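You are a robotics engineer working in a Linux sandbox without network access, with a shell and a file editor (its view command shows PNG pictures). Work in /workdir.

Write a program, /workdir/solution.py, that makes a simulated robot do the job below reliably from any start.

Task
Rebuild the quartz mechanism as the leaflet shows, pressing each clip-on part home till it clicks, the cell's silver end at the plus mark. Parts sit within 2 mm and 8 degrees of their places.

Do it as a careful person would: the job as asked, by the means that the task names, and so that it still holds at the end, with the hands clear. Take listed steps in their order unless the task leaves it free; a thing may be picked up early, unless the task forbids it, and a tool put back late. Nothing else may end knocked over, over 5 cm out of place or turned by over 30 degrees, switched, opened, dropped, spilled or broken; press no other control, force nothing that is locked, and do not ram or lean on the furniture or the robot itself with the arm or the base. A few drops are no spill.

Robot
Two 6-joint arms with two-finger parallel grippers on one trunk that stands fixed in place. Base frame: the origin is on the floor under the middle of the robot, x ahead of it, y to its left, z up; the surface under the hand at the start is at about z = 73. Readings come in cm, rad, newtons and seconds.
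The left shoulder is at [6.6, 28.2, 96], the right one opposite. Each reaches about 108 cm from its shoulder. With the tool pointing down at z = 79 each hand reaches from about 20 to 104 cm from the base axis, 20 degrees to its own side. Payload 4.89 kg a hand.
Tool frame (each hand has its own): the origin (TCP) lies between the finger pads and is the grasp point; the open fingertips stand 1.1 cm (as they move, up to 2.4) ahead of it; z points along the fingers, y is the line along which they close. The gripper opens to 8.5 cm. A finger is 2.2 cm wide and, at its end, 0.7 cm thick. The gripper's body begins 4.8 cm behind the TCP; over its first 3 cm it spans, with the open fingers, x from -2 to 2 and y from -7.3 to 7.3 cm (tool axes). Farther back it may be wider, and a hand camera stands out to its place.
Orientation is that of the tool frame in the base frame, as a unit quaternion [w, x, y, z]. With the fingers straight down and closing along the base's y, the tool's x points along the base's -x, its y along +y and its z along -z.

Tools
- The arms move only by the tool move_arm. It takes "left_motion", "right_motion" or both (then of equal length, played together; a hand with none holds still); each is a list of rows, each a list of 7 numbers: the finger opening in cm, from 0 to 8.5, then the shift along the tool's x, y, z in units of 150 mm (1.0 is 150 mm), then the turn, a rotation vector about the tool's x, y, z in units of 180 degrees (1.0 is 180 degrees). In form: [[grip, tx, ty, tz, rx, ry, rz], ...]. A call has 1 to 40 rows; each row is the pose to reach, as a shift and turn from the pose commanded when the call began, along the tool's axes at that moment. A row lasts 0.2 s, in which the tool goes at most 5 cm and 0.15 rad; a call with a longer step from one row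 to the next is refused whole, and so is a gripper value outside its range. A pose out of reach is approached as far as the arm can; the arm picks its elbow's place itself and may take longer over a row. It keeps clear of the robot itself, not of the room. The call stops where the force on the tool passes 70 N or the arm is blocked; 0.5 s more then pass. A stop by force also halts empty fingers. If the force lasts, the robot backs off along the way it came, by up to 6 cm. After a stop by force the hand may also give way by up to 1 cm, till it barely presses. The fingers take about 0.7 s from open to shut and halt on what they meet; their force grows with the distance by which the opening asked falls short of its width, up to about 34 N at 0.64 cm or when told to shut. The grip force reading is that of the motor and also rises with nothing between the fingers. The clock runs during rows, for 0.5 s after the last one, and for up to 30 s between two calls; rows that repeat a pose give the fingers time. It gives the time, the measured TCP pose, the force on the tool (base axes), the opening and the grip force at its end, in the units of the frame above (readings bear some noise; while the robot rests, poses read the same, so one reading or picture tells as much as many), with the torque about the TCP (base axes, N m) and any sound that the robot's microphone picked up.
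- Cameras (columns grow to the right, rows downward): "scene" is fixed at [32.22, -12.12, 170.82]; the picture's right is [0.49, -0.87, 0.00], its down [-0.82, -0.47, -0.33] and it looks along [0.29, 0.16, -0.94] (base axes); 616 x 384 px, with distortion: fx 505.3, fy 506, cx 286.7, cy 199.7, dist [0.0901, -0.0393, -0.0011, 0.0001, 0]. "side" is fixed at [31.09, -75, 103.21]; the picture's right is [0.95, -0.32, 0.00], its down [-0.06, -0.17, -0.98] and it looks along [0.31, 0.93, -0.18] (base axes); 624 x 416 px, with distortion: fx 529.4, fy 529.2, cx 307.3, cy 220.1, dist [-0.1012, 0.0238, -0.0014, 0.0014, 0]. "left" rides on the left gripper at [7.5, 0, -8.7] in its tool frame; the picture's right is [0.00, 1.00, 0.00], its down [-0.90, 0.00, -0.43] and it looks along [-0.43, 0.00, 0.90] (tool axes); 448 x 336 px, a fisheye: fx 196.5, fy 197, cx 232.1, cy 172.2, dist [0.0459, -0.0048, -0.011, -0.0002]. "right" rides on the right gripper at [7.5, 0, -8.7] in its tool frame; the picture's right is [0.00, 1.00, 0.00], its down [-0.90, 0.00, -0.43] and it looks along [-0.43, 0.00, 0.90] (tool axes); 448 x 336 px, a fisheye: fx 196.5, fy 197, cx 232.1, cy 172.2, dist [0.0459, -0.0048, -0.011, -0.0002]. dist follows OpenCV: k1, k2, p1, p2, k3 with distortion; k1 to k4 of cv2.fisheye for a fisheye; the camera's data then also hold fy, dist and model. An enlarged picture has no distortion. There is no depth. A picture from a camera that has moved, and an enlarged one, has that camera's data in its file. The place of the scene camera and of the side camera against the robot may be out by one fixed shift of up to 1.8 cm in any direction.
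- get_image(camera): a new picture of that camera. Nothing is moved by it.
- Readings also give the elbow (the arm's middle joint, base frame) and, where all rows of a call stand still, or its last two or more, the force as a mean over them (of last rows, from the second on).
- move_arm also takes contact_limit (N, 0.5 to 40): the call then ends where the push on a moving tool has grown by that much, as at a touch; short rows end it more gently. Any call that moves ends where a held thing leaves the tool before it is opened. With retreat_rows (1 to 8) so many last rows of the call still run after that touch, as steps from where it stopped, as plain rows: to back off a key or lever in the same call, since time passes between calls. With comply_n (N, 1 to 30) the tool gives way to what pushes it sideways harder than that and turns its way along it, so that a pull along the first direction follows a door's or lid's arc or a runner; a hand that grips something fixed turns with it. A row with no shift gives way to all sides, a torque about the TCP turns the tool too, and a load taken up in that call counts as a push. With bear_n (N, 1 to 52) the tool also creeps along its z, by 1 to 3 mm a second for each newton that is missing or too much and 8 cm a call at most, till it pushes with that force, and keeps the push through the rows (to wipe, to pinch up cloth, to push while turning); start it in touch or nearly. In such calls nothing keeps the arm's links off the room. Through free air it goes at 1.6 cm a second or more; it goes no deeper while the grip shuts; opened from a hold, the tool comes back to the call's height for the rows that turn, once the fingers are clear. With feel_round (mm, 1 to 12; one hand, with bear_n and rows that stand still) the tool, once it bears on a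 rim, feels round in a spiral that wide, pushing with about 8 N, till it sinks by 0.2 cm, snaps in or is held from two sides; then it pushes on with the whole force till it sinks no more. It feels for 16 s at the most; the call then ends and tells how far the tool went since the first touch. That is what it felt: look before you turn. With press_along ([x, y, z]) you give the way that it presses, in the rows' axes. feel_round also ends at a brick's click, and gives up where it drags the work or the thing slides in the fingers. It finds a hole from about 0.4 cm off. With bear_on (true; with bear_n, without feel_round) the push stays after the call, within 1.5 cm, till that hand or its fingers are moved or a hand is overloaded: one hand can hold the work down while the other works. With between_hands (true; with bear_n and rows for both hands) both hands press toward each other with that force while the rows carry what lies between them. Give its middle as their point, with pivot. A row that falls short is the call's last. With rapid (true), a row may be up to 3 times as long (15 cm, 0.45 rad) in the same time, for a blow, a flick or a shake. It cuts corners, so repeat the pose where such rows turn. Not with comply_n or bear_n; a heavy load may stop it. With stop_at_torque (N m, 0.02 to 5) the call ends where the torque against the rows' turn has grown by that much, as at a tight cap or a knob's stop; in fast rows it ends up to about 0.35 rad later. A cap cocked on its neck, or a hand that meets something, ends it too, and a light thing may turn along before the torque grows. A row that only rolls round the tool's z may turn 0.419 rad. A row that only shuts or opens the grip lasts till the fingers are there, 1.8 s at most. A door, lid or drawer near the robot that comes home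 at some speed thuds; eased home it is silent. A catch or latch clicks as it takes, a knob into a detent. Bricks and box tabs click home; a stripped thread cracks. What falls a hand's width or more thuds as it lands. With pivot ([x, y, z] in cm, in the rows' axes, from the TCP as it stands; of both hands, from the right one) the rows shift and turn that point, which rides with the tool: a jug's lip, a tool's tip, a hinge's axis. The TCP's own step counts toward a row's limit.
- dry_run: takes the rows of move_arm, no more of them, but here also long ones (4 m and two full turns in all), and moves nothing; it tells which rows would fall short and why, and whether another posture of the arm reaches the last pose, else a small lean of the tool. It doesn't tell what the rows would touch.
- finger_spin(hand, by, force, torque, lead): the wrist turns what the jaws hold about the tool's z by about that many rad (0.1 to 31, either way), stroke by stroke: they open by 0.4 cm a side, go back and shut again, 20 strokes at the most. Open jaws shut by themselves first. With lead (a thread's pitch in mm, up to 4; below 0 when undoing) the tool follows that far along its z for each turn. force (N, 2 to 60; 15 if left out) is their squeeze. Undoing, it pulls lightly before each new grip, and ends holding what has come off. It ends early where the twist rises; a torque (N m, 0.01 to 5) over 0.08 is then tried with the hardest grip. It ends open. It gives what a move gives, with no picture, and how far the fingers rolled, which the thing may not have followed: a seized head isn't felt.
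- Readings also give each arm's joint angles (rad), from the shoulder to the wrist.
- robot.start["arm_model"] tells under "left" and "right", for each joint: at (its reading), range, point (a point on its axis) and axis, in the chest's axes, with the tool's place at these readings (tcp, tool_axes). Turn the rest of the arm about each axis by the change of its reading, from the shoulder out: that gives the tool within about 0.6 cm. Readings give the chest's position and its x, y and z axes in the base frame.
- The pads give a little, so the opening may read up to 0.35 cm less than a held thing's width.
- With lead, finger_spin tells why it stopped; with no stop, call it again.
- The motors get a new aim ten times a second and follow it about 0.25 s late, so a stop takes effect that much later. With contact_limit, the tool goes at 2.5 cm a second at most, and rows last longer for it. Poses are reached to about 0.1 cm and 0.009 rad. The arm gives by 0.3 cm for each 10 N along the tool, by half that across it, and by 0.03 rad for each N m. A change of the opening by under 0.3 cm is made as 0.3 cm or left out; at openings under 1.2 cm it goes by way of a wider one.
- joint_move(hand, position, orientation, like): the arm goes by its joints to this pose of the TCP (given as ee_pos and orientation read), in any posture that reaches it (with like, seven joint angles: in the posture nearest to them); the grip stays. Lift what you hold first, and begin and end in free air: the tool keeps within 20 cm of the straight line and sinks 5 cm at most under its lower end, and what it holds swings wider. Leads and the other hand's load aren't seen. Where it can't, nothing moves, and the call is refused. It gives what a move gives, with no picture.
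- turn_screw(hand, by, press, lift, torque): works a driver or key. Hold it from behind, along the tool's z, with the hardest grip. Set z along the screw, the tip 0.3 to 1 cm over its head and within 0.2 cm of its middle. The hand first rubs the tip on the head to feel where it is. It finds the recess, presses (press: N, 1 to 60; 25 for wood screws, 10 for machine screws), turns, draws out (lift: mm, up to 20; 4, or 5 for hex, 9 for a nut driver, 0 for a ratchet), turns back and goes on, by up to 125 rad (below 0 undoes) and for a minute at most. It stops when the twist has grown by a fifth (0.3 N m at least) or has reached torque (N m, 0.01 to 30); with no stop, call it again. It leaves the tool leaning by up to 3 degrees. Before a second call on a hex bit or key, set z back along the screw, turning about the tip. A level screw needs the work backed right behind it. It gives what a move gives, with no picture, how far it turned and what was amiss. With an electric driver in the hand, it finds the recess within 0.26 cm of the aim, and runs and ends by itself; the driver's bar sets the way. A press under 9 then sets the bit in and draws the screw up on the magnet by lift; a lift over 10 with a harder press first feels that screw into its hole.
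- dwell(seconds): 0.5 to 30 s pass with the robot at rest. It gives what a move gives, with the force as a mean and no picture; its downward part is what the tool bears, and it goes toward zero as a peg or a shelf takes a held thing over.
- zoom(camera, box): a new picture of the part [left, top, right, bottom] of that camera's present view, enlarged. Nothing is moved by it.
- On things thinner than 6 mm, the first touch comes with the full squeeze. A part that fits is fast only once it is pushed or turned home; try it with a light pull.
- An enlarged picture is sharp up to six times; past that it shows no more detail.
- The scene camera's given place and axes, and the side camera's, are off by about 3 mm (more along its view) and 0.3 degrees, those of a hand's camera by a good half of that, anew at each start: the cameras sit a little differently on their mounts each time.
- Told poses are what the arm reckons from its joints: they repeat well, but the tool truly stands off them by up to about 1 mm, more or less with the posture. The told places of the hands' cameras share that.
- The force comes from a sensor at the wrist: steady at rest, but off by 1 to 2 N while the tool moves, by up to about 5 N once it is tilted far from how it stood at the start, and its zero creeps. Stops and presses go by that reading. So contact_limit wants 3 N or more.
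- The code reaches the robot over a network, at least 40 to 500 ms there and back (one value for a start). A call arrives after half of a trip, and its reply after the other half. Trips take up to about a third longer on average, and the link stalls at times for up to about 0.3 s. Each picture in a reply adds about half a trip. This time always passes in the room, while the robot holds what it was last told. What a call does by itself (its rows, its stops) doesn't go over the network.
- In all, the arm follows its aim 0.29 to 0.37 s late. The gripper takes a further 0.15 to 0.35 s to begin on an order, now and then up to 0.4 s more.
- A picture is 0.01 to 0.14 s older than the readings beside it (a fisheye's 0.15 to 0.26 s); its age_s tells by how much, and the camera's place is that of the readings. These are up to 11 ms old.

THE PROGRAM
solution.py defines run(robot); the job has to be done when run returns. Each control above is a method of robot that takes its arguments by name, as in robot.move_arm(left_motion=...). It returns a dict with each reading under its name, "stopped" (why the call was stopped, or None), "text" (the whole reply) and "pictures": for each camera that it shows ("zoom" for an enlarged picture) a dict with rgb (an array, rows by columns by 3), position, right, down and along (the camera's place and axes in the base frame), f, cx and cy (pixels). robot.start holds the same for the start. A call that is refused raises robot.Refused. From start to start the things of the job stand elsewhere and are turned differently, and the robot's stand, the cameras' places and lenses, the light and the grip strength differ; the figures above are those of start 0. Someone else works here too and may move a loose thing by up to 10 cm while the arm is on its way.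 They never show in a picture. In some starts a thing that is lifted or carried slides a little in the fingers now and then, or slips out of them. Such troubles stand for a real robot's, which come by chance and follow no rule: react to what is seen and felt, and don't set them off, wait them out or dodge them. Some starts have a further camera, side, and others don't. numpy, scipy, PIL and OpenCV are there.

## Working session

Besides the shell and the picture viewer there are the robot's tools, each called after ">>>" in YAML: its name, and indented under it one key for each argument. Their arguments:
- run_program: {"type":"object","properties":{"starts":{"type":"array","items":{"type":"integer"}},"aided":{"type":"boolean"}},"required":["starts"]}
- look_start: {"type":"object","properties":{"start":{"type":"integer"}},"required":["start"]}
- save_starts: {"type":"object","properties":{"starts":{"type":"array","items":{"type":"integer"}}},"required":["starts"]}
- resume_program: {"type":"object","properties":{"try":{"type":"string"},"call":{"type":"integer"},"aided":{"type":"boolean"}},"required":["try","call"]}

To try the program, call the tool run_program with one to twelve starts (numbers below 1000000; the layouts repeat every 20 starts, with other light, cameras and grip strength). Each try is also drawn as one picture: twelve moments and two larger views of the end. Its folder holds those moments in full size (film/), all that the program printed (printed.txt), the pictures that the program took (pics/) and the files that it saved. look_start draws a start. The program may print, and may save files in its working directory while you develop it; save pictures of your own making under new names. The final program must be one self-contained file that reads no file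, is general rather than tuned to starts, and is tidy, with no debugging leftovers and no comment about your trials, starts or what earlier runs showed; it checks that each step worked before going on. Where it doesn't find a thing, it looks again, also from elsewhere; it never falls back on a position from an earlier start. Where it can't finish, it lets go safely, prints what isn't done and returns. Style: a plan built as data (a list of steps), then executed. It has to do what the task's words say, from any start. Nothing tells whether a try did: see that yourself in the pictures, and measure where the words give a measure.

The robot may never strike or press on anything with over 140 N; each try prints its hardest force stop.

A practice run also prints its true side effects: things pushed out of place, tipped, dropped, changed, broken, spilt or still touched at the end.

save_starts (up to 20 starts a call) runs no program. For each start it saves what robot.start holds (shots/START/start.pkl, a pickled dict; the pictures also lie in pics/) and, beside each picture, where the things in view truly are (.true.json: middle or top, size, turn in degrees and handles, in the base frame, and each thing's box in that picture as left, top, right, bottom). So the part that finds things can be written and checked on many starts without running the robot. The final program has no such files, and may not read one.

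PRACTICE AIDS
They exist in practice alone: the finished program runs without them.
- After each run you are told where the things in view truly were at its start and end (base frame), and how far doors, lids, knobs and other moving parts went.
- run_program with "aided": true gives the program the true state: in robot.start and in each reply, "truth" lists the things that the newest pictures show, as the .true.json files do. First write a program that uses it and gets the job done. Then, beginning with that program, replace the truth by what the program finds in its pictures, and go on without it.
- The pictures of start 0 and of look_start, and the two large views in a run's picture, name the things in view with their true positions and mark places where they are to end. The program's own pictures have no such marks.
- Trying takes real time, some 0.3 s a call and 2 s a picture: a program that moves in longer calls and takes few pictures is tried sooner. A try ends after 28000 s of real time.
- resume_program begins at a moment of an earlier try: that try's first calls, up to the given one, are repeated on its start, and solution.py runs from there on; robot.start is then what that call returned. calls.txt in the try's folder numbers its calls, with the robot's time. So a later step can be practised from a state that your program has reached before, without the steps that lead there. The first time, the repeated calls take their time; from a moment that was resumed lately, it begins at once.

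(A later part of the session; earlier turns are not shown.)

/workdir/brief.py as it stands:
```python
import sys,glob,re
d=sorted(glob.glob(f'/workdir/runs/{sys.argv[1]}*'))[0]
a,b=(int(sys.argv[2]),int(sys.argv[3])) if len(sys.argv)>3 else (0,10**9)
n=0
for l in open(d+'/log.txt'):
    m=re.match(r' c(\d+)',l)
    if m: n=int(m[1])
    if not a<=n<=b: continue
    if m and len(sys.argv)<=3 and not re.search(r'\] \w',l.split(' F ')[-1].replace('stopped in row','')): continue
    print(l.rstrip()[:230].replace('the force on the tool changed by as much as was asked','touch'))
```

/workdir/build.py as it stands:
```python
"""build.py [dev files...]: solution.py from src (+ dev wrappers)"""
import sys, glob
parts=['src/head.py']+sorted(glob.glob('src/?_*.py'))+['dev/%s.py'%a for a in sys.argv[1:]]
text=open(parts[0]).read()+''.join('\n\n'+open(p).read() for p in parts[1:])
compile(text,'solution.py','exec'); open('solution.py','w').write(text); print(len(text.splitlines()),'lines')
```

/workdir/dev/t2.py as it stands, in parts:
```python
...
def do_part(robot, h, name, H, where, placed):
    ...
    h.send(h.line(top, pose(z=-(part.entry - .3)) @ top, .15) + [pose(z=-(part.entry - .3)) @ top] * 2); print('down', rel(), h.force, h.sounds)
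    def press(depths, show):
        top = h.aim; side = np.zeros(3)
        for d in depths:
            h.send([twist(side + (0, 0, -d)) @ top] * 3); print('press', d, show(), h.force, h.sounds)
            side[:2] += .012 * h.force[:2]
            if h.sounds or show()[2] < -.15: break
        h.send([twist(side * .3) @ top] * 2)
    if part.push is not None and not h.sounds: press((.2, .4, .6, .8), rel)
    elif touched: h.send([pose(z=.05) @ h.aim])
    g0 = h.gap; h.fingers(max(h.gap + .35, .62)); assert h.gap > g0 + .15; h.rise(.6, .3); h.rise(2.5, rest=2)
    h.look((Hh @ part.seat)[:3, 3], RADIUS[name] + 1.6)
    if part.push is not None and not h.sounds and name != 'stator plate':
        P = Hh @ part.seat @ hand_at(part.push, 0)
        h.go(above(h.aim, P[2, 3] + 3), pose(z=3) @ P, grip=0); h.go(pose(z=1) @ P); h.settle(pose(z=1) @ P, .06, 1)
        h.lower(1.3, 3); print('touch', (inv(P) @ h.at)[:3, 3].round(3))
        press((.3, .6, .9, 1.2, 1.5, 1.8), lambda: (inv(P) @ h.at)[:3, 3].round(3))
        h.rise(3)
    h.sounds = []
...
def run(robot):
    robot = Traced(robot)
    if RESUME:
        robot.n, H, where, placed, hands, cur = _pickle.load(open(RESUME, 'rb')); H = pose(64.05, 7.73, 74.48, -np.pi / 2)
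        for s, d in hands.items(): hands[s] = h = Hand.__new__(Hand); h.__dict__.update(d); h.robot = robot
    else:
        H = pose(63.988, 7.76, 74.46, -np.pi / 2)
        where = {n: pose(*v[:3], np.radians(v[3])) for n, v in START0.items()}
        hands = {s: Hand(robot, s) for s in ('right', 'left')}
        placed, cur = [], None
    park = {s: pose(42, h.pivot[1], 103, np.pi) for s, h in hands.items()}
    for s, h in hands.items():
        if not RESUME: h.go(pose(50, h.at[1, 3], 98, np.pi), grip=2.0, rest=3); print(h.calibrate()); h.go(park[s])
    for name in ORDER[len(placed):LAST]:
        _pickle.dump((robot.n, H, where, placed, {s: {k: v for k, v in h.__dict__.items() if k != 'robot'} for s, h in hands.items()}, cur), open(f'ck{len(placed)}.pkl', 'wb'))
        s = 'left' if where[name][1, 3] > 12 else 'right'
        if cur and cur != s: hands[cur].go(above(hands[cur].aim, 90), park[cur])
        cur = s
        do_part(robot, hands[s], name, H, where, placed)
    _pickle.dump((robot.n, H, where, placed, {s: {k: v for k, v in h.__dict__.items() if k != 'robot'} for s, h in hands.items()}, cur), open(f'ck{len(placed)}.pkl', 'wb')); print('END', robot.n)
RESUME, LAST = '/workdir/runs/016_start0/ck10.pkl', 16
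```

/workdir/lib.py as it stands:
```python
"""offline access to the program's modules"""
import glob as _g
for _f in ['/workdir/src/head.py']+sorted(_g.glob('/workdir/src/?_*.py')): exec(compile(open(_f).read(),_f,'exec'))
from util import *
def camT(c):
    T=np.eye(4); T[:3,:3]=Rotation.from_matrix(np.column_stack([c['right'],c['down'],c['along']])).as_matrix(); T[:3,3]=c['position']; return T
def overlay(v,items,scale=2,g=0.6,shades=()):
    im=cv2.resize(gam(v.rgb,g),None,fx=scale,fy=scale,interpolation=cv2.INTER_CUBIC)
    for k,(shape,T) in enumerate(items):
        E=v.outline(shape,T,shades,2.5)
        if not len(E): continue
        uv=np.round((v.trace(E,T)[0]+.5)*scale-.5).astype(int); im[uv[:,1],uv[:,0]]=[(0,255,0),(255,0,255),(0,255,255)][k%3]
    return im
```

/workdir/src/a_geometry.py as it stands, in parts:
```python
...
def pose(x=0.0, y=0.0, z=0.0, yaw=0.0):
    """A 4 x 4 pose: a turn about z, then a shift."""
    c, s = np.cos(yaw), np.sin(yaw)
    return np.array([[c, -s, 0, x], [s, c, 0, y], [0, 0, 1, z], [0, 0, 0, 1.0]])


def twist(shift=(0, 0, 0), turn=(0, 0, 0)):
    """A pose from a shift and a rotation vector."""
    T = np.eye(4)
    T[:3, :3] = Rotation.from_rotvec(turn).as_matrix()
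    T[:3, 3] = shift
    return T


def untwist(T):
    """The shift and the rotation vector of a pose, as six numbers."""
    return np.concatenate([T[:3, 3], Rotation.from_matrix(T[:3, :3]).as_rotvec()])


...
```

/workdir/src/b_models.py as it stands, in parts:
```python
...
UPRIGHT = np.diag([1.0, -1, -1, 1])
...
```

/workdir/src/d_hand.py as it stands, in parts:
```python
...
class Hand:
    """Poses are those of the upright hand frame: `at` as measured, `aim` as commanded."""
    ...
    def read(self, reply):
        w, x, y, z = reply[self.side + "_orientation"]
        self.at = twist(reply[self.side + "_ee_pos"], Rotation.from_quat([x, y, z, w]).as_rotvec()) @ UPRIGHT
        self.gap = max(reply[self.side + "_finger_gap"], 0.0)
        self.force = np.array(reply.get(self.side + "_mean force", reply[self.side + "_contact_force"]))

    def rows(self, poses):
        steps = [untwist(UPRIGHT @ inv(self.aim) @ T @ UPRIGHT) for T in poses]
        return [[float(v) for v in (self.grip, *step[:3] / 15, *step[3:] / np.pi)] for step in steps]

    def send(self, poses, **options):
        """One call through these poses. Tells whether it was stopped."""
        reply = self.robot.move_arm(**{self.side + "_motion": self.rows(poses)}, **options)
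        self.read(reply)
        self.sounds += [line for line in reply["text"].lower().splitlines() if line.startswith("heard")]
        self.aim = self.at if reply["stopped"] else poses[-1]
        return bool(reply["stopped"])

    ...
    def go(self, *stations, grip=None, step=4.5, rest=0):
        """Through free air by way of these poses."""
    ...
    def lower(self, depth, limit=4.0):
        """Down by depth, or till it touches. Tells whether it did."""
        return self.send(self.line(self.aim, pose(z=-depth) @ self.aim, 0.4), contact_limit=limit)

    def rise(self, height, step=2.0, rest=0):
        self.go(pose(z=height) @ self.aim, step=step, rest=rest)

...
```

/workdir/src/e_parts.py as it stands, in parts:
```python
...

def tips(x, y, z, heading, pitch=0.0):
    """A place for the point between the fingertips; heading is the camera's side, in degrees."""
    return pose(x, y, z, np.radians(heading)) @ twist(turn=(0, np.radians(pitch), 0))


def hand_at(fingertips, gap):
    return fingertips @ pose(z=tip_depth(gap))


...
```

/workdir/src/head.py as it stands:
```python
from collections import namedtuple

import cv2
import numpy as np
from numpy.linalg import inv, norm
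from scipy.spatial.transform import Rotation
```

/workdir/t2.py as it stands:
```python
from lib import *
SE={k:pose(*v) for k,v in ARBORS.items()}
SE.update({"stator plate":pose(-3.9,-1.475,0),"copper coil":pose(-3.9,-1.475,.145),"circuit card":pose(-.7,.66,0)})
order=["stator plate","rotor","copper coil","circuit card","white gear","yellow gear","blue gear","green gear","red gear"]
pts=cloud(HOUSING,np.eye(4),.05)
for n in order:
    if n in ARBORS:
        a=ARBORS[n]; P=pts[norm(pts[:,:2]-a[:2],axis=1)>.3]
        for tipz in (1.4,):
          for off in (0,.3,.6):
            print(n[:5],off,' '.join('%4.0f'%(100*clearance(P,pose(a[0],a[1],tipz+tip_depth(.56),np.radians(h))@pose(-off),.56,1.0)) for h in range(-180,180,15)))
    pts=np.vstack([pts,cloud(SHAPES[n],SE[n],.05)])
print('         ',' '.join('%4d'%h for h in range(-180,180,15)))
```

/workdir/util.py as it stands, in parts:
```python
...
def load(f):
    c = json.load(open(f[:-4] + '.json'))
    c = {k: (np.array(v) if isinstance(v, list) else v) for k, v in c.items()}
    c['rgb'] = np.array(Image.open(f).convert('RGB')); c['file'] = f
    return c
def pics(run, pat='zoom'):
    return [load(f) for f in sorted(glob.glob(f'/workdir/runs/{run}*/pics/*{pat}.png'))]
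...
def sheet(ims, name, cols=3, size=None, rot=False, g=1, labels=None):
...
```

View /workdir/v/a.png

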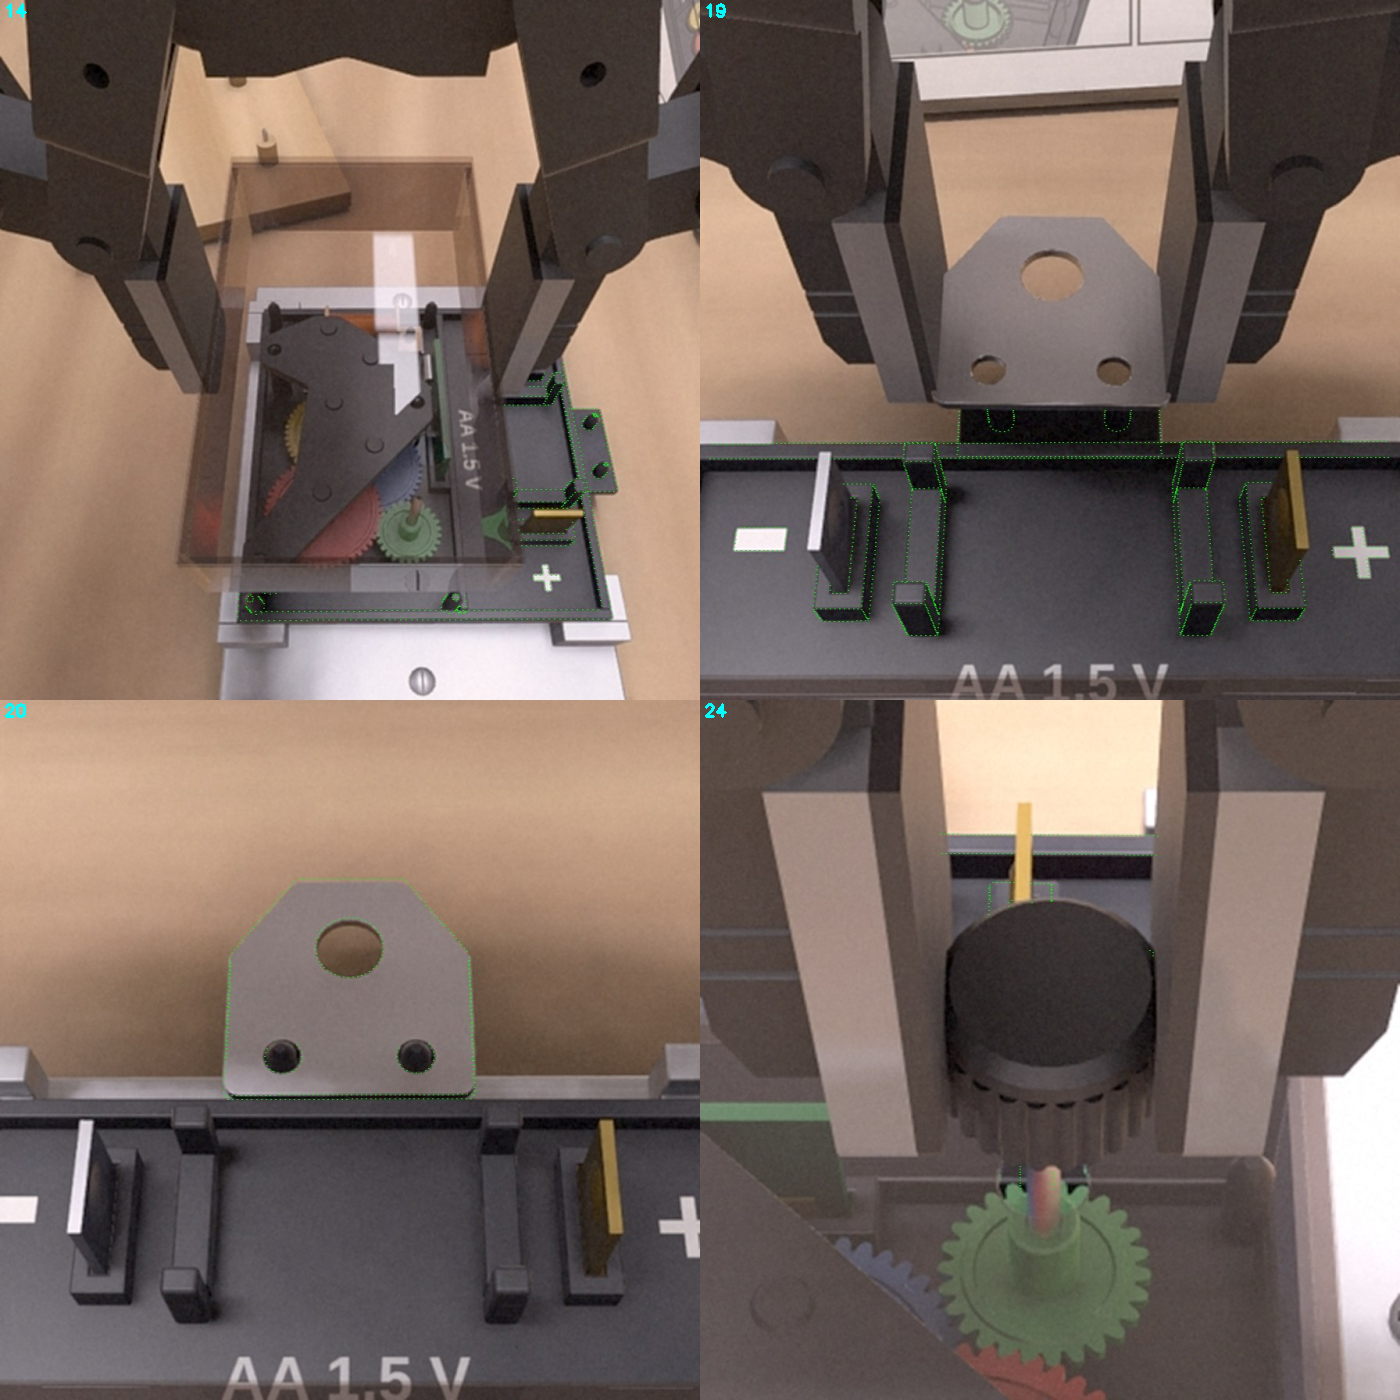

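```bash
cd /workdir
python3 - <<'E'
s=open('src/e_parts.py').read()
s=s.replace('''def tips(x, y, z, heading, pitch=0.0):''','''def tips(x, y, z, heading, pitch=0.0, roll=0.0):''').replace("twist(turn=(0, np.radians(pitch), 0))","twist(turn=np.radians([roll, pitch, 0]))")
open('src/e_parts.py','w').write(s)
s=open('dev/t2.py').read()
s=s.replace("'/workdir/runs/016_start0/ck10.pkl', 16","'/workdir/runs/019_start0/ck13.pkl', 16")
s=s.replace("press((.2, .4, .6, .8), rel)","press((.2, .4, .6, .8, 1.0, 1.2, 1.4), rel)")
s=s.replace('''        do_part(robot, hands[s], name, H, where, placed)
''','''        if name == 'hanger plate':
            o = hands['left']; K = H @ hand_at(tips(-2.5, -3, 2.9, -90, roll=-35), 0)
            print('axis', (inv(H) @ K)[:3, 2])
            o.go(pose(z=10) @ K, pose(z=1) @ K, grip=0); print('hold', o.lower(1.5, 3), (inv(K) @ o.at)[:3, 3]); o.send([pose(z=-.25) @ o.aim] * 3); print(o.force)
        do_part(robot, hands[s], name, H, where, placed)
        if name == 'hanger plate': robot.get_image(camera='scene'); robot.get_image(camera='side'); o.rise(8); o.go(park['left'])
''')
open('dev/t2.py','w').write(s)
E
python3 build.py trace t2; python3 -c "
import pickle; print(pickle.load(open('runs/019_start0/ck13.pkl','rb'))[0])
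from lib import *
print(tips(0,0,0,-90,roll=-35)[:3,2])"
```

```text
816 lines
368
[5.73576436e-01 3.51214273e-17 8.19152044e-01]
```

```bash
cd /workdir && sed -i 's/roll=-35/roll=35/' dev/t2.py && python3 build.py trace t2
```

```text
816 lines
```

>>> resume_program:
  try: "019_start0"
  call: 368

```text
start 0: the program crashed; ended at 714 s after 1 calls; force stops 1, the hardest at 71 N; side effects: none; picture: runs/020_start0/film.png
truly, at the start (base frame, cm): stator plate middle [68.3, -16.7, 75.0], turned -89.0 degrees; copper coil middle [61.8, -6.7, 75.5], turned -89.0 degrees; rotor middle [56.8, 2.9, 73.9], turned -164.0 degrees; white gear middle [57.9, -0.3, 73.8], turned 29.0 degrees; yellow gear middle [67.0, 23.9, 73.7], turned 88.0 degrees; blue gear middle [55.5, 31.6, 75.5], turned -72.0 degrees; red gear middle [58.9, 21.1, 75.4], turned -72.0 degrees; green gear middle [51.9, 24.6, 75.4], turned -72.0 degrees; circuit card middle [61.6, -11.9, 74.9], turned -89.0 degrees; bridge plate middle [67.7, -9.0, 75.0], turned -89.0 degrees; gold contact middle [61.9, -17.5, 74.9], turned -89.0 degrees; silver contact middle [62.0, -21.8, 74.9], turned -89.0 degrees; smoky cover middle [50.6, 6.2, 74.1], turned -99.0 degrees; setting wheel middle [81.7, -17.5, 73.6], turned 29.0 degrees; hanger plate middle [68.1, -21.8, 75.0], turned -89.0 degrees; red cell middle [42.0, 6.0, 73.7], turned -36.0 degrees
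truly, at the end (base frame, cm): stator plate middle [62.6, 10.9, 74.6], turned -90.0 degrees; copper coil middle [62.5, 11.6, 75.2], turned -90.0 degrees; yellow gear middle [61.7, 8.0, 75.7], turned 128.0 degrees; blue gear middle [62.8, 6.7, 75.8], turned -41.0 degrees; red gear middle [61.5, 5.4, 75.9], turned -41.0 degrees; green gear middle [63.7, 4.8, 75.9], turned -141.0 degrees; circuit card middle [64.5, 8.4, 75.5], turned -90.0 degrees; bridge plate middle [62.0, 7.1, 76.6], turned -90.0 degrees; gold contact middle [67.4, 5.1, 75.4], turned -90.0 degrees; silver contact middle [67.4, 10.4, 75.4], turned -90.0 degrees; smoky cover middle [62.2, 7.7, 76.0], turned -90.0 degrees; setting wheel middle [81.7, -17.5, 73.6], turned 29.0 degrees; hanger plate middle [68.1, -21.9, 75.0], turned -89.0 degrees; red cell middle [42.0, 6.0, 73.7], turned -36.0 degrees; movement case middle [64.6, 7.7, 76.0], turned -90.0 degrees; wheel board middle [54.5, 25.5, 74.2], turned -72.0 degrees
Traceback (most recent call last):
  File "solution.py", line 812, in run
    o.go(pose(z=10) @ K, pose(z=1) @ K, grip=0); print('hold', o.lower(1.5, 3), (inv(K) @ o.at)[:3, 3]); o.send([pose(z=-.25) @ o.aim] * 3); print(o.force)
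    ~~~~^^^^^^^^^^^^^^^^^^^^^^^^^^^^^^^^^^^^^^^
  File "solution.py", line 543, in go
    raise Trouble(f"the {self.side} arm did not get through")
<run_path>.Trouble: the left arm did not get through
```

```bash
cd /workdir && cat runs/020*/log.txt | cut -c1-300; ls runs/020*/film | tail -4
```

```text
axis [-0.57357644 -0.          0.81915204]
 c369 t714 l n11 g0.00  -> [60.87, 12.13, 86.84] gap 0.0 gf 26.3 F [-1.2, 3.7, 4.1] stops so far: 1, the hardest at 71 N | stopped in row 11 (right hand): the force on the tool passed its limit at 71 N (the readings are from after the stop) (hand on the other arm)
08_666s.png
09_702s.png
10_702s.png
11_714s.png
```

View /workdir/runs/020_start0/film.png

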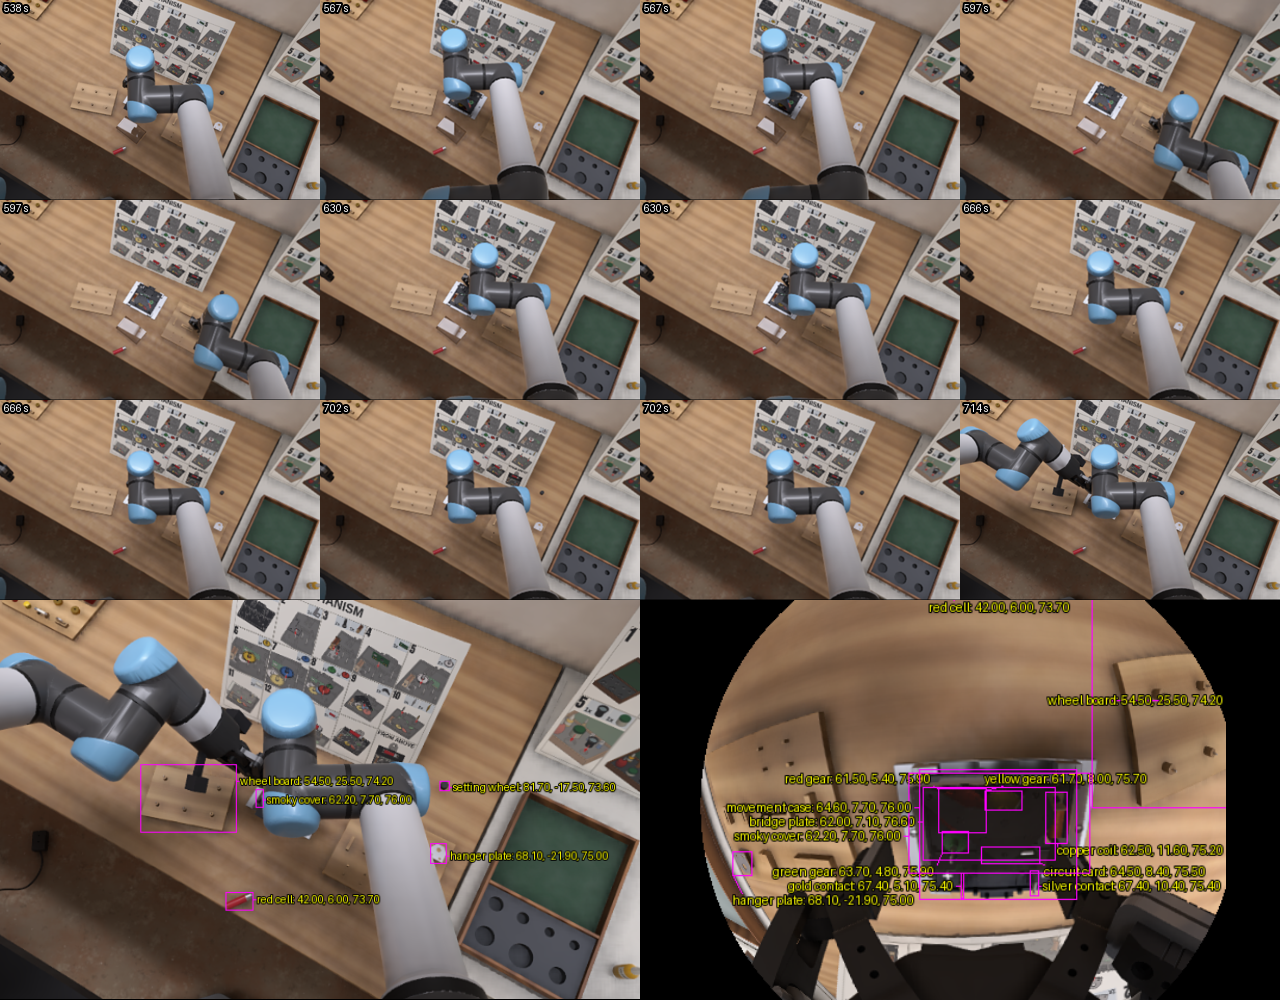

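```bash
cd /workdir
python3 - <<'E'
s=open('dev/t2.py').read()
a=s.index("        if name == 'hanger plate':\n"); b=s.index("        do_part(robot, hands[s], name, H, where, placed)\n")
s=s[:a]+"        do_part.other = hands['left']\n"+s[b:]
s=s.replace("        if name == 'hanger plate': robot.get_image(camera='scene'); robot.get_image(camera='side'); o.rise(8); o.go(park['left'])\n","")
s=s.replace("    if part.push is not None and not h.sounds: press(",'''    if name == 'hanger plate':
        o = do_part.other; K = Hh @ hand_at(tips(-3, -3, 2.9, -90, roll=35), 0)
        o.go(pose(z=3) @ K @ pose(z=15), pose(z=1) @ K, grip=0); print('hold', o.lower(1.5, 3), (inv(K) @ o.at)[:3, 3]); o.send([pose(z=-.25) @ o.aim] * 3); print(o.force)
        robot.get_image(camera='scene'); robot.get_image(camera='side'); robot.get_image(camera='left'); robot.get_image(camera='right')
    if part.push is not None and not h.sounds: press(''')
s=s.replace("    g0 = h.gap; h.fingers","    if name == 'hanger plate': o.rise(1.5); o.go(o.aim @ pose(z=15), pose(42, 42, 103, np.pi))\n    g0 = h.gap; h.fingers")
open('dev/t2.py','w').write(s)
E
python3 build.py trace t2
```

```text
817 lines
```

>>> resume_program:
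  try: "019_start0"
  call: 368

```text
start 0: the program crashed; ended at 843 s after 68 calls; force stops 0; side effects: q knob is still touched; picture: runs/021_start0/film.png
truly, at the start (base frame, cm): stator plate middle [68.3, -16.7, 75.0], turned -89.0 degrees; copper coil middle [61.8, -6.7, 75.5], turned -89.0 degrees; rotor middle [56.8, 2.9, 73.9], turned -164.0 degrees; white gear middle [57.9, -0.3, 73.8], turned 29.0 degrees; yellow gear middle [67.0, 23.9, 73.7], turned 88.0 degrees; blue gear middle [55.5, 31.6, 75.5], turned -72.0 degrees; red gear middle [58.9, 21.1, 75.4], turned -72.0 degrees; green gear middle [51.9, 24.6, 75.4], turned -72.0 degrees; circuit card middle [61.6, -11.9, 74.9], turned -89.0 degrees; bridge plate middle [67.7, -9.0, 75.0], turned -89.0 degrees; gold contact middle [61.9, -17.5, 74.9], turned -89.0 degrees; silver contact middle [62.0, -21.8, 74.9], turned -89.0 degrees; smoky cover middle [50.6, 6.2, 74.1], turned -99.0 degrees; setting wheel middle [81.7, -17.5, 73.6], turned 29.0 degrees; hanger plate middle [68.1, -21.8, 75.0], turned -89.0 degrees; red cell middle [42.0, 6.0, 73.7], turned -36.0 degrees
truly, at the end (base frame, cm): stator plate middle [62.7, 11.0, 74.6], turned -90.0 degrees; copper coil middle [62.6, 11.7, 75.2], turned -90.0 degrees; rotor middle [61.6, 10.5, 75.4], turned -121.0 degrees; yellow gear middle [61.8, 8.0, 75.7], turned 127.0 degrees; blue gear middle [62.9, 6.8, 75.8], turned -41.0 degrees; red gear middle [61.5, 5.5, 75.9], turned -41.0 degrees; green gear middle [63.7, 4.9, 75.9], turned -141.0 degrees; circuit card middle [64.6, 8.5, 75.5], turned -90.0 degrees; bridge plate middle [62.0, 7.2, 76.6], turned -90.0 degrees; gold contact middle [67.4, 5.1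, 75.4], turned -90.0 degrees; silver contact middle [67.4, 10.4, 75.4], turned -90.0 degrees; smoky cover middle [62.3, 7.8, 76.0], turned -90.0 degrees; setting wheel middle [63.9, 5.1, 78.8], turned 28.0 degrees; red cell middle [42.0, 6.0, 73.7], turned -36.0 degrees; movement case middle [64.7, 7.8, 76.0], turned -90.0 degrees; parts board middle [62.8, -14.6, 73.9], turned -89.0 degrees
Traceback (most recent call last):
  File "solution.py", line 815, in run
    do_part(robot, hands[s], name, H, where, placed)
    ~~~~~~~^^^^^^^^^^^^^^^^^^^^^^^^^^^^^^^^^^^^^^^^^
  File "solution.py", line 765, in do_part
    else: assert False
                 ^^^^^
AssertionError
```

```bash
cd /workdir && python3 brief.py 021 | cut -c1-150 | grep -v "^grasp miss"; python3 -c "
from util import *
P=[load(f) for f in sorted(glob.glob('runs/021*/pics/*.png')) if 'zoom' not in f]; print([p['file'] for p in P])
Z=pics('021')
sheet([p['rgb'] for p in P[-4:]]+[Z[-2]['rgb'][::-1,::-1],Z[-1]['rgb'][::-1,::-1]],'a',3,(600,450),g=.8)
"
```

```text
===== hanger plate 368
   fit1 hanger plate pic[370] sup 0.84 at [ 67.053 -21.929  74.87 ] yaw -88.41 d [-0.004 -0.01   0.01 ] r [-0.  -0.   0.6]
   fit2 hanger plate pic[376] sup 0.71 at [ 67.022 -21.92   77.381] yaw -88.05 d [0.002 0.011 0.   ] r [0.  0.  0.4]
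in hand [ 0.841  0.007 -1.943] 0.3
   fit3 hanger plate pic[379] sup 0.94 at [69.434  7.781 75.51 ] yaw -89.59 d [ 0.009  0.009 -0.004] r [0.  0.2 0.4]
in hand [ 0.85   0.017 -1.947] 0.5
   fit4 housing pic[378, 379] sup 0.80 at [64.031  7.702 74.444] yaw -89.88 d [-0.018  0.031 -0.036] r [-0.  -0.   0.1]
probe 0 [-0.08   0.002  0.273] [0.99 1.09 1.33]
down [-0.104  0.036  0.141] [0.58 0.61 4.81] []
hold True [ 0.00170465  0.09495595 -0.09219987]
[-2.25  0.37  6.82]
press 0.2 [-0.114  0.046  0.141] [0.7  0.71 4.86] []
press 0.4 [-0.114  0.076  0.131] [-0.24 -0.01  8.62] []
press 0.6 [-0.114  0.082  0.123] [-1.61 -0.88 12.68] []
press 0.8 [-0.104  0.096  0.081] [-0.3  -0.11 15.49] []
 c395 t760 r n3 g0.00  -> [70.35, 7.77, 76.35] gap 2.99 gf 34.0 F [-3.84, -2.67, 16.89] heard: snap
press 1.0 [-0.05   0.045 -0.029] [-3.84 -2.67 16.89] ['heard: snap']
   fit5 hanger plate pic[404] sup 0.67 at [69.539  7.743 74.438] yaw -89.88 d [ 0.008  0.003 -0.006] r [-0.4 -0.   0. ]
SEATED hanger plate [-0.03   0.111 -0.006 -0.006 -0.     0.   ]
===== setting wheel 404
   fit6 setting wheel pic[406] sup 0.64 at [ 81.685 -17.465  73.029] yaw 0.00 d [-0.014 -0.009  0.029] r [-0.  0.  0.]
   fit7 setting wheel pic[413] sup 0.59 at [ 81.691 -17.366  75.541] yaw -0.15 d [-0.006 -0.011  0.002] r [ 0.   0.6 -0.2]
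in hand [ 0.156  0.004 -2.871] 1.1
   fit8 setting wheel pic[416] sup 0.52 at [63.788  4.909 78.508] yaw -0.15 d [ 0.011  0.001 -0.007] r [ 0.  -0.5 -0. ]
in hand [ 0.167  0.006 -2.878] 0.6
   fit9 housing pic[415, 416] sup 0.76 at [64.097  7.762 74.453] yaw -89.88 d [ 0.005  0.047 -0.027] r [ 0.  -0.1  0.1]
probe 0 [-0.035  0.086  0.792] [-0.52  0.22  4.05]
probe 0.06 [0.009 0.136 0.822] [-0.52 -0.47  4.66]
probe -0.06 [-0.075  0.067  0.782] [-0.47  0.13  3.32]
probe 0.12 [0.019 0.076 0.772] [-1.11  0.2   4.25]
probe -0.12 [-0.185  0.107  0.852] [ 0.2  -1.37  4.66]
probe 0 [-0.045  0.021  0.692] [-0.22  0.46  2.9 ]
probe 0.18 [0.139 0.096 0.852] [-1.04 -0.09  4.92]
probe -0.18 [-0.245  0.107  0.862] [-0.99 -0.59  5.42]
['runs/021_start0/pics/445_scene.png', 'runs/021_start0/pics/446_side.png', 'runs/021_start0/pics/447_left.png', 'runs/021_start0/pics/448_right.png']
```

View /workdir/v/a.png

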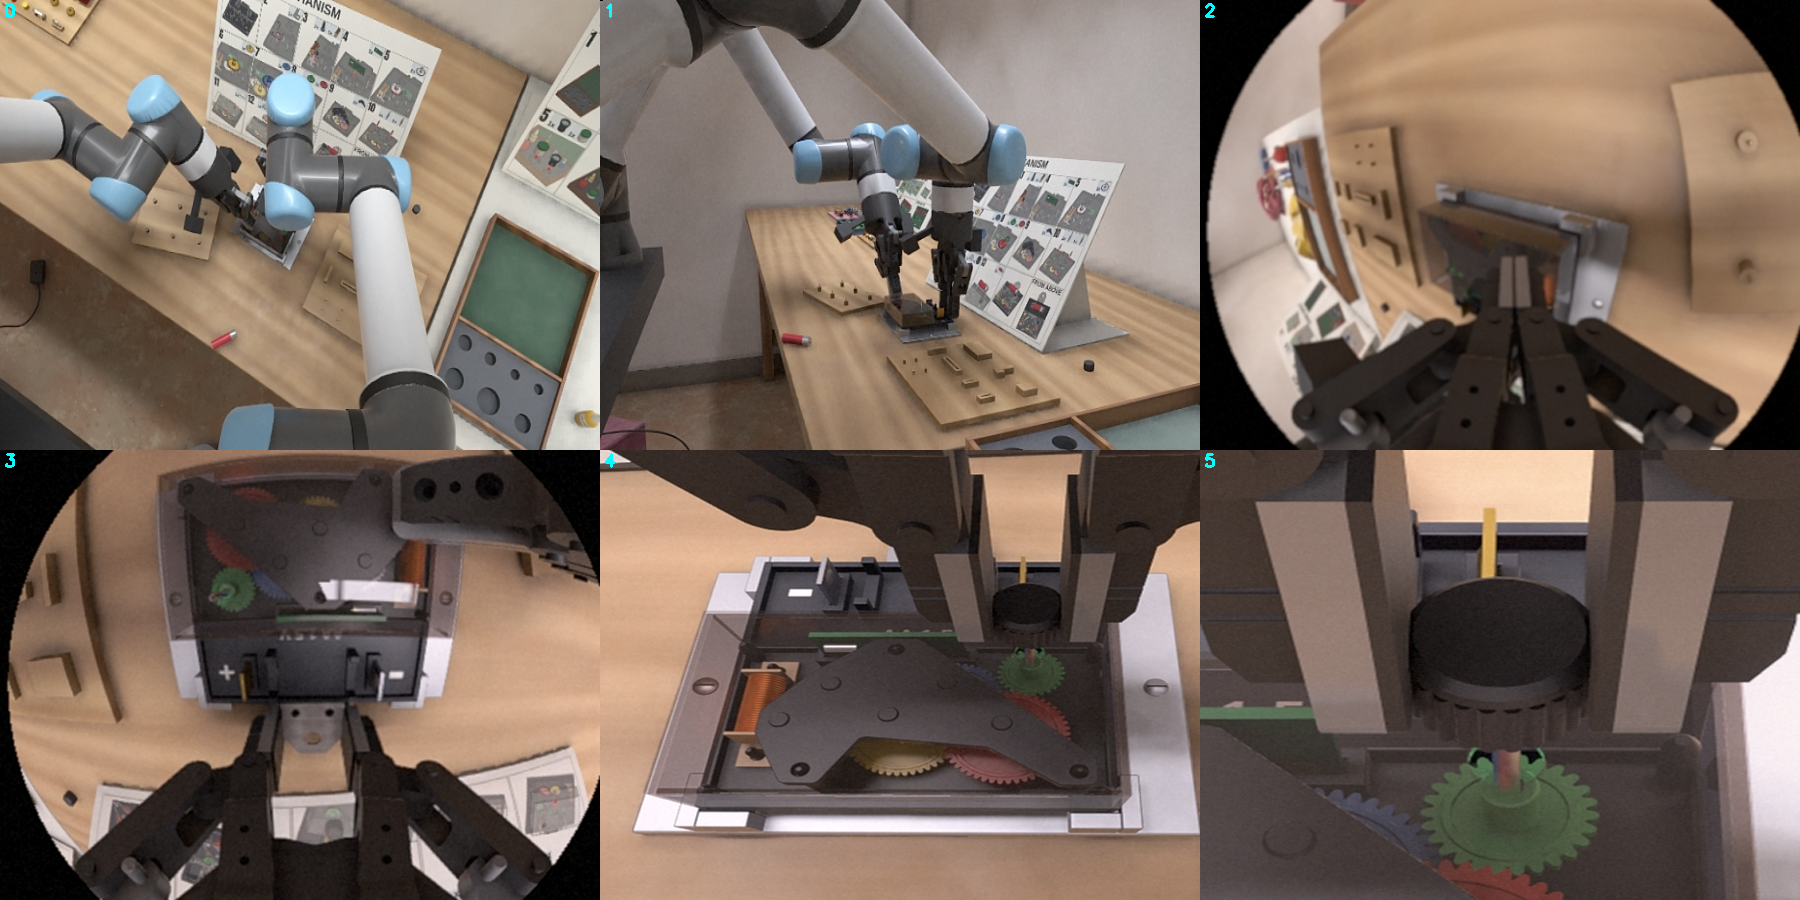

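```bash
cd /workdir
cat > dev/t5.py <<'E'
def run(robot):
    rng = np.random.default_rng(0); out = []
    h = Hand(robot, 'right'); T0 = pose(63, 8, 84, np.pi)
    h.go(T0, grip=3)
    def rec(T, n=1):
        rep = robot.move_arm(right_motion=h.rows([T] * n)); h.read(rep); h.aim = T
        out.append((T, h.at, rep['right_joint angles'], rep['clock']))
    for k in range(90):
        rec(twist(rng.uniform(-.4, .4, 3)) @ T0 @ twist(turn=rng.uniform(-.01, .01, 3)), 1 + (k % 2))
    for k in range(10): rec(T0 if k % 2 else twist(rng.uniform(-.4, .4, 3)) @ T0)
    _pickle.dump((out, robot.start['arm_model']), open('lat.pkl', 'wb'))
E
python3 build.py trace t5
```

```text
707 lines
```

>>> run_program:
  starts: [0]

```text
start 0: the program ran to its end; ended at 146 s after 101 calls; force stops 0; side effects: none; picture: runs/022_start0/film.png
truly, at the start (base frame, cm): stator plate middle [68.3, -16.7, 75.0], turned -89.0 degrees; copper coil middle [61.8, -6.7, 75.5], turned -89.0 degrees; rotor middle [56.8, 2.9, 73.9], turned -164.0 degrees; white gear middle [57.9, -0.3, 73.8], turned 29.0 degrees; yellow gear middle [67.0, 23.9, 73.7], turned 88.0 degrees; blue gear middle [55.5, 31.6, 75.5], turned -72.0 degrees; red gear middle [58.9, 21.1, 75.4], turned -72.0 degrees; green gear middle [51.9, 24.6, 75.4], turned -72.0 degrees; circuit card middle [61.6, -11.9, 74.9], turned -89.0 degrees; bridge plate middle [67.7, -9.0, 75.0], turned -89.0 degrees; gold contact middle [61.9, -17.5, 74.9], turned -89.0 degrees; silver contact middle [62.0, -21.8, 74.9], turned -89.0 degrees; smoky cover middle [50.6, 6.2, 74.1], turned -99.0 degrees; setting wheel middle [81.7, -17.5, 73.6], turned 29.0 degrees; hanger plate middle [68.1, -21.8, 75.0],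 turned -89.0 degrees; red cell middle [42.0, 6.0, 73.7], turned -36.0 degrees
truly, at the end (base frame, cm): stator plate middle [68.3, -16.7, 75.0], turned -89.0 degrees; copper coil middle [61.8, -6.7, 75.5], turned -89.0 degrees; rotor middle [56.8, 2.9, 73.9], turned -164.0 degrees; white gear middle [57.9, -0.3, 73.8], turned 29.0 degrees; yellow gear middle [67.0, 23.9, 73.7], turned 88.0 degrees; blue gear middle [55.5, 31.6, 75.5], turned -72.0 degrees; red gear middle [58.9, 21.1, 75.4], turned -72.0 degrees; green gear middle [51.9, 24.6, 75.4], turned -72.0 degrees; circuit card middle [61.6, -11.9, 74.9], turned -89.0 degrees; bridge plate middle [67.7, -9.0, 75.0], turned -89.0 degrees; gold contact middle [61.9, -17.5, 74.9], turned -89.0 degrees; silver contact middle [62.0, -21.8, 74.9], turned -89.0 degrees; smoky cover middle [50.6, 6.2, 74.1], turned -99.0 degrees; setting wheel middle [81.7, -17.5, 73.6], turned 29.0 degrees; hanger plate middle [68.1, -21.8, 75.0], turned -89.0 degrees; red cell middle [42.0, 6.0, 73.7], turned -36.0 degrees
```

```bash
cd /workdir && cat > m9.py <<'E'
from lib import *
import pickle
np.set_printoptions(suppress=True,precision=3,linewidth=170)
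out,am=pickle.load(open('runs/022_start0/lat.pkl','rb'))
m=am['right']; print({k:(np.array(v).round(2).tolist() if k!='x' else 0) for k,v in m.items()} if isinstance(m,dict) else m)
Q=np.array([o[2] for o in out])
for j in range(7):
    steps=np.linspace(.0011,.004,3000); R=[abs(np.exp(2j*np.pi*Q[:,j]/s).mean()) for s in steps]
    print(j,'step',steps[np.argmax(R)].round(6),np.max(R).round(2),'at4096',abs(np.exp(1j*Q[:,j]*4096).mean()).round(2),np.unique(Q[:,j])[:14])
E=np.array([np.r_[o[1][:3,3]-o[0][:3,3],untwist(o[1]@inv(o[0]))[3:]*10] for o in out]); print(E.mean(0),E.std(0)); print(E[91::2])
E
python3 m9.py
```

```text
Traceback (most recent call last):
  File "/workdir/m9.py", line 5, in <module>
    m=am['right']; print({k:(np.array(v).round(2).tolist() if k!='x' else 0) for k,v in m.items()} if isinstance(m,dict) else m)
                             ~~~~~~~~~~~~~~~~~^^^
numpy._core._exceptions._UFuncOutputCastingError: Cannot cast ufunc 'multiply' output from dtype('float64') to dtype('bool') with casting rule 'same_kind'
```

```bash
cd /workdir && sed -i 's/print({k:(np.array(v).round(2).*$/print(m)/' m9.py && python3 m9.py
```

```text
{'at': [0.18012, 0.20159, 0.0, 1.5612, 1.76296, 1.57062, 0.17977], 'range': [[-2.96706, 2.96706], [-1.65806, 1.95477], [0.0, 0.0], [0.03491, 2.86234], [-1.15192, 4.76475], [-2.96706, 2.96706], [-3.05433, 3.05433]], 'point': [[6.0, -42.0, 0.0], [3.53, -28.42, 0.0], [3.53, -28.42, 0.0], [14.24, -39.79, 41.64], [52.1, -32.9, 34.16], [49.83, -20.4, 34.16], [59.67, -18.61, 24.16]], 'axis': [[0.0, 0.0, 1.0], [-0.1791, 0.9838, 0.0], [0.0, 0.0, 0.0], [-0.1791, 0.9838, 0.0], [0.1791, -0.9838, 0.0], [-0.9838, -0.1791, -0.0002], [0.0002, 0.0002, -1.0]], 'slides': [False, False, False, False, False, False, False], 'tcp': [59.67, -18.61, 9.96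], 'tool_axes': [[-1.0, -0.0003, -0.0002], [-0.0003, 1.0, 0.0002], [0.0002, 0.0002, -1.0]]}
0 step 0.001776 0.56 at4096 0.11 [0.532 0.534 0.536 0.538 0.539 0.541 0.543 0.545 0.546 0.548 0.55  0.552]
1 step 0.00175 0.63 at4096 0.03 [0.763 0.766 0.768 0.77  0.771 0.773 0.775 0.777 0.778 0.78  0.782 0.784 0.785 0.787]
2 step 0.0011 1.0 at4096 1.0 [0.]
3 step 0.002325 0.58 at4096 0.03 [1.25  1.251 1.253 1.255 1.257 1.258 1.26  1.262 1.264 1.265 1.267 1.269 1.271 1.272]
4 step 0.00174 0.57 at4096 0.01 [2.03  2.032 2.033 2.035 2.037 2.039 2.04  2.042 2.044 2.046 2.047 2.049 2.051 2.053]
5 step 0.002261 0.74 at4096 0.24 [1.56  1.562 1.564 1.566 1.567 1.569 1.571 1.573 1.574 1.576 1.578 1.58  1.581 1.585]
6 step 0.00234 0.55 at4096 0.09 [0.524 0.525 0.531 0.532 0.534 0.536 0.538 0.539 0.541 0.543 0.545 0.546 0.548 0.55 ]
[ 0.028 -0.036  0.005  0.002  0.005 -0.   ] [0.031 0.028 0.029 0.022 0.036 0.027]
[[ 0.05 -0.06 -0.05  0.    0.08  0.02]
 [ 0.07  0.01  0.04  0.    0.08  0.04]
 [ 0.1  -0.06  0.01  0.    0.08  0.04]
 [ 0.09 -0.04 -0.01  0.    0.08  0.04]
 [ 0.01 -0.09 -0.03  0.    0.08  0.04]]
```

```bash
cd /workdir && cat runs/010*/log.txt runs/010*/printed.txt 2>/dev/null | grep "^X" | cut -c1-260; cat >> m9.py <<'E'
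S=np.radians(.1)
for j in (0,1,3,4,5,6):
    z=np.exp(2j*np.pi*Q[:,j]/S).mean(); print(j,abs(z).round(2),(np.angle(z)/2/np.pi).round(2))
def fk(q):
    T=np.eye(4)
    for p,a,q0,qq in zip(m['point'],m['axis'],m['at'],q):
        T=T@twist(p)@twist(turn=np.array(a)*(qq-q0))@twist(-np.array(p))
    E=np.eye(4); E[:3,:3]=np.array(m['tool_axes']).T; E[:3,3]=m['tcp']
    return twist((0,0,96))@T@E@UPRIGHT
def diff(A,B): return np.r_[A[:3,3]-B[:3,3],untwist(A@inv(B))[3:]]
def ik(T,q):
    q=q.copy()
    for _ in range(4):
        J=np.array([diff(fk(q+np.eye(7)[j]*1e-5),fk(q))/1e-5 for j in range(7)]).T
        q+=np.linalg.pinv(J)@diff(T,fk(q))
    return q
R=np.array([diff(o[1],fk(np.round(q/S)*S)) for o,q in zip(out,Q)]); print('read - fk(lattice)',R.mean(0),R.std(0).round(4))
R=np.array([diff(o[1],fk(q)) for o,q in zip(out,Q)]); print('read - fk(q)',R.mean(0),R.std(0).round(4))
QC=np.array([ik(o[0],q) for o,q in zip(out,Q)])
D=(np.round(Q/S)*S-QC)/S; print(D.mean(0),D.std(0)); dirn=np.sign(np.diff(QC,axis=0))
for j in (0,1,3,4,5,6):
    for s in (-1,1):
        d=D[1:,j][dirn[:,j]==s]; print(j,s,d.mean().round(2),d.std().round(2),d.min().round(2),d.max().round(2))
E
python3 m9.py | tail -21
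```

```text
X move-zoom [ 0.   -0.01 -0.01] tool-cam [0.006 0.012 0.023] [0.0001 0.001  0.0004] Hcam [64.025  7.742 74.442] Htool [64.031  7.754 74.464] aim [ 0.03 -0.01  0.03] [ 0.02 -0.02  0.  ]
X move-zoom [0.   0.   0.01] tool-cam [ 0.035 -0.04   0.002] [0.0003 0.0009 0.0004] Hcam [64.011  7.768 74.469] Htool [64.047  7.728 74.471] aim [-0.01 -0.01  0.01] [-0.04  0.03  0.01]
X move-zoom [ 0.    0.   -0.01] tool-cam [ 0.035 -0.038 -0.008] [0.0001 0.0009 0.0004] Hcam [64.001  7.765 74.466] Htool [64.036  7.726 74.458] aim [-0.01  0.01  0.02] [-0.05  0.05  0.03]
X move-zoom [0. 0. 0.] tool-cam [ 0.035 -0.038 -0.008] [0.0001 0.0009 0.0004] Hcam [64.001  7.764 74.47 ] Htool [64.036  7.725 74.462] aim [-0.01  0.01  0.02] [-0.05  0.05  0.03]
X move-zoom [0. 0. 0.] tool-cam [ 0.035 -0.038 -0.008] [0.0001 0.0009 0.0004] Hcam [63.999  7.764 74.469] Htool [64.035  7.726 74.461] aim [-0.01  0.01  0.02] [-0.05  0.05  0.03]
X move-zoom [ 0.    0.   -0.01] tool-cam [ 0.015 -0.019  0.012] [-0.      0.0009  0.0001] Hcam [64.011  7.763 74.462] Htool [64.026  7.744 74.474] aim [ 0.   -0.01  0.06] [-0.01  0.    0.05]
X move-zoom [0.   0.   0.01] tool-cam [-0.004 -0.037 -0.017] [0.     0.001  0.0005] Hcam [64.033  7.762 74.485] Htool [64.029  7.725 74.468] aim [0.01 0.   0.01] [0.01 0.04 0.03]
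X move-zoom [-0.01  0.01 -0.01] tool-cam [ 0.062 -0.082  0.027] [ 0.001  -0.0005 -0.0009] Hcam [64.03   7.805 74.478] Htool [64.091  7.723 74.505] aim [ 0.06 -0.01  0.06] [-0.01  0.07  0.03]
X move-zoom [0. 0. 0.] tool-cam [ 0.052 -0.06   0.008] [ 0.0011 -0.0003 -0.0009] Hcam [64.02   7.782 74.466] Htool [64.073  7.722 74.475] aim [ 0.   -0.03  0.01] [-0.05  0.03  0.  ]
X move-zoom [0.   0.   0.01] tool-cam [ 0.063 -0.078  0.   ] [ 0.0013 -0.     -0.0007] Hcam [64.022  7.8   74.48 ] Htool [64.085  7.722 74.481] aim [ 0.02  0.   -0.06] [-0.05  0.08 -0.06]
X move-zoom [0. 0. 0.] tool-cam [ 0.062 -0.078  0.   ] [ 0.0012 -0.     -0.0007] Hcam [64.023  7.799 74.48 ] Htool [64.085  7.721 74.48 ] aim [ 0.02  0.   -0.06] [-0.04  0.08 -0.06]
X move-zoom [0. 0. 0.] tool-cam [ 0.062 -0.078  0.   ] [ 0.0012 -0.     -0.0007] Hcam [64.021  7.801 74.475] Htool [64.082  7.723 74.475] aim [ 0.02  0.   -0.06] [-0.04  0.08 -0.06]
X move-zoom [0.   0.   0.01] tool-cam [ 0.051 -0.037  0.011] [ 0.001   0.0001 -0.0008] Hcam [64.047  7.778 74.488] Htool [64.098  7.741 74.499] aim [-0.02 -0.03  0.02] [-0.07  0.01  0.01]
X move-zoom [ 0.    0.   -0.01] tool-cam [ 0.047 -0.049 -0.001] [ 0.0008 -0.0002 -0.0005] Hcam [64.034  7.783 74.478] Htool [64.082  7.734 74.477] aim [-0.05  0.02  0.01] [-0.09  0.07  0.01]
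0 0.55 0.02
1 0.63 -0.05
3 0.57 0.01
4 0.57 0.04
5 0.63 0.05
6 0.55 0.01
read - fk(lattice) [-0.002  0.006 -0.015 -0.     0.     0.   ] [0.037 0.033 0.044 0.001 0.001 0.001]
read - fk(q) [-0.002  0.005 -0.021 -0.     0.     0.   ] [0.042 0.036 0.052 0.001 0.001 0.001]
[-0.461 -0.196 -0.     0.013 -0.234 -0.191 -0.403] [0.653 0.848 0.    1.918 2.691 1.499 1.587]
0 -1 -0.39 0.64 -1.83 1.11
0 1 -0.56 0.64 -1.83 0.82
1 -1 -0.11 0.81 -1.88 1.99
1 1 -0.27 0.88 -1.94 1.93
3 -1 0.18 2.03 -3.48 5.04
3 1 -0.16 1.8 -4.38 3.68
4 -1 0.11 2.79 -5.92 6.32
4 1 -0.61 2.55 -5.52 5.11
5 -1 0.18 1.44 -1.99 3.07
5 1 -0.62 1.4 -3.01 2.26
6 -1 -0.18 1.45 -3.26 2.38
6 1 -0.61 1.67 -3.36 2.56
```

```bash
cd /workdir && cat >> m9.py <<'E'
QM=np.array([ik(o[1],q) for o,q in zip(out,Q)])
import matplotlib; matplotlib.use('Agg'); import matplotlib.pyplot as plt
f,ax=plt.subplots(2,6,figsize=(18,7))
for k,j in enumerate((0,1,3,4,5,6)):
    e=(QM-QC)[:,j]/S
    ax[0,k].scatter(QC[1:,j]/S,e[1:],c=dirn[:,j],cmap='bwr',s=9); ax[1,k].scatter(np.diff(QC[:,j])/S,e[1:],c=np.arange(len(e)-1)%2,cmap='bwr',s=9)
plt.tight_layout(); plt.savefig('v/a.png',dpi=90)
E
python3 m9.py >/dev/null
```

```text
Traceback (most recent call last):
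  File "/workdir/m9.py", line 35, in <module>
    import matplotlib; matplotlib.use('Agg'); import matplotlib.pyplot as plt
    ^^^^^^^^^^^^^^^^^
ModuleNotFoundError: No module named 'matplotlib'
```

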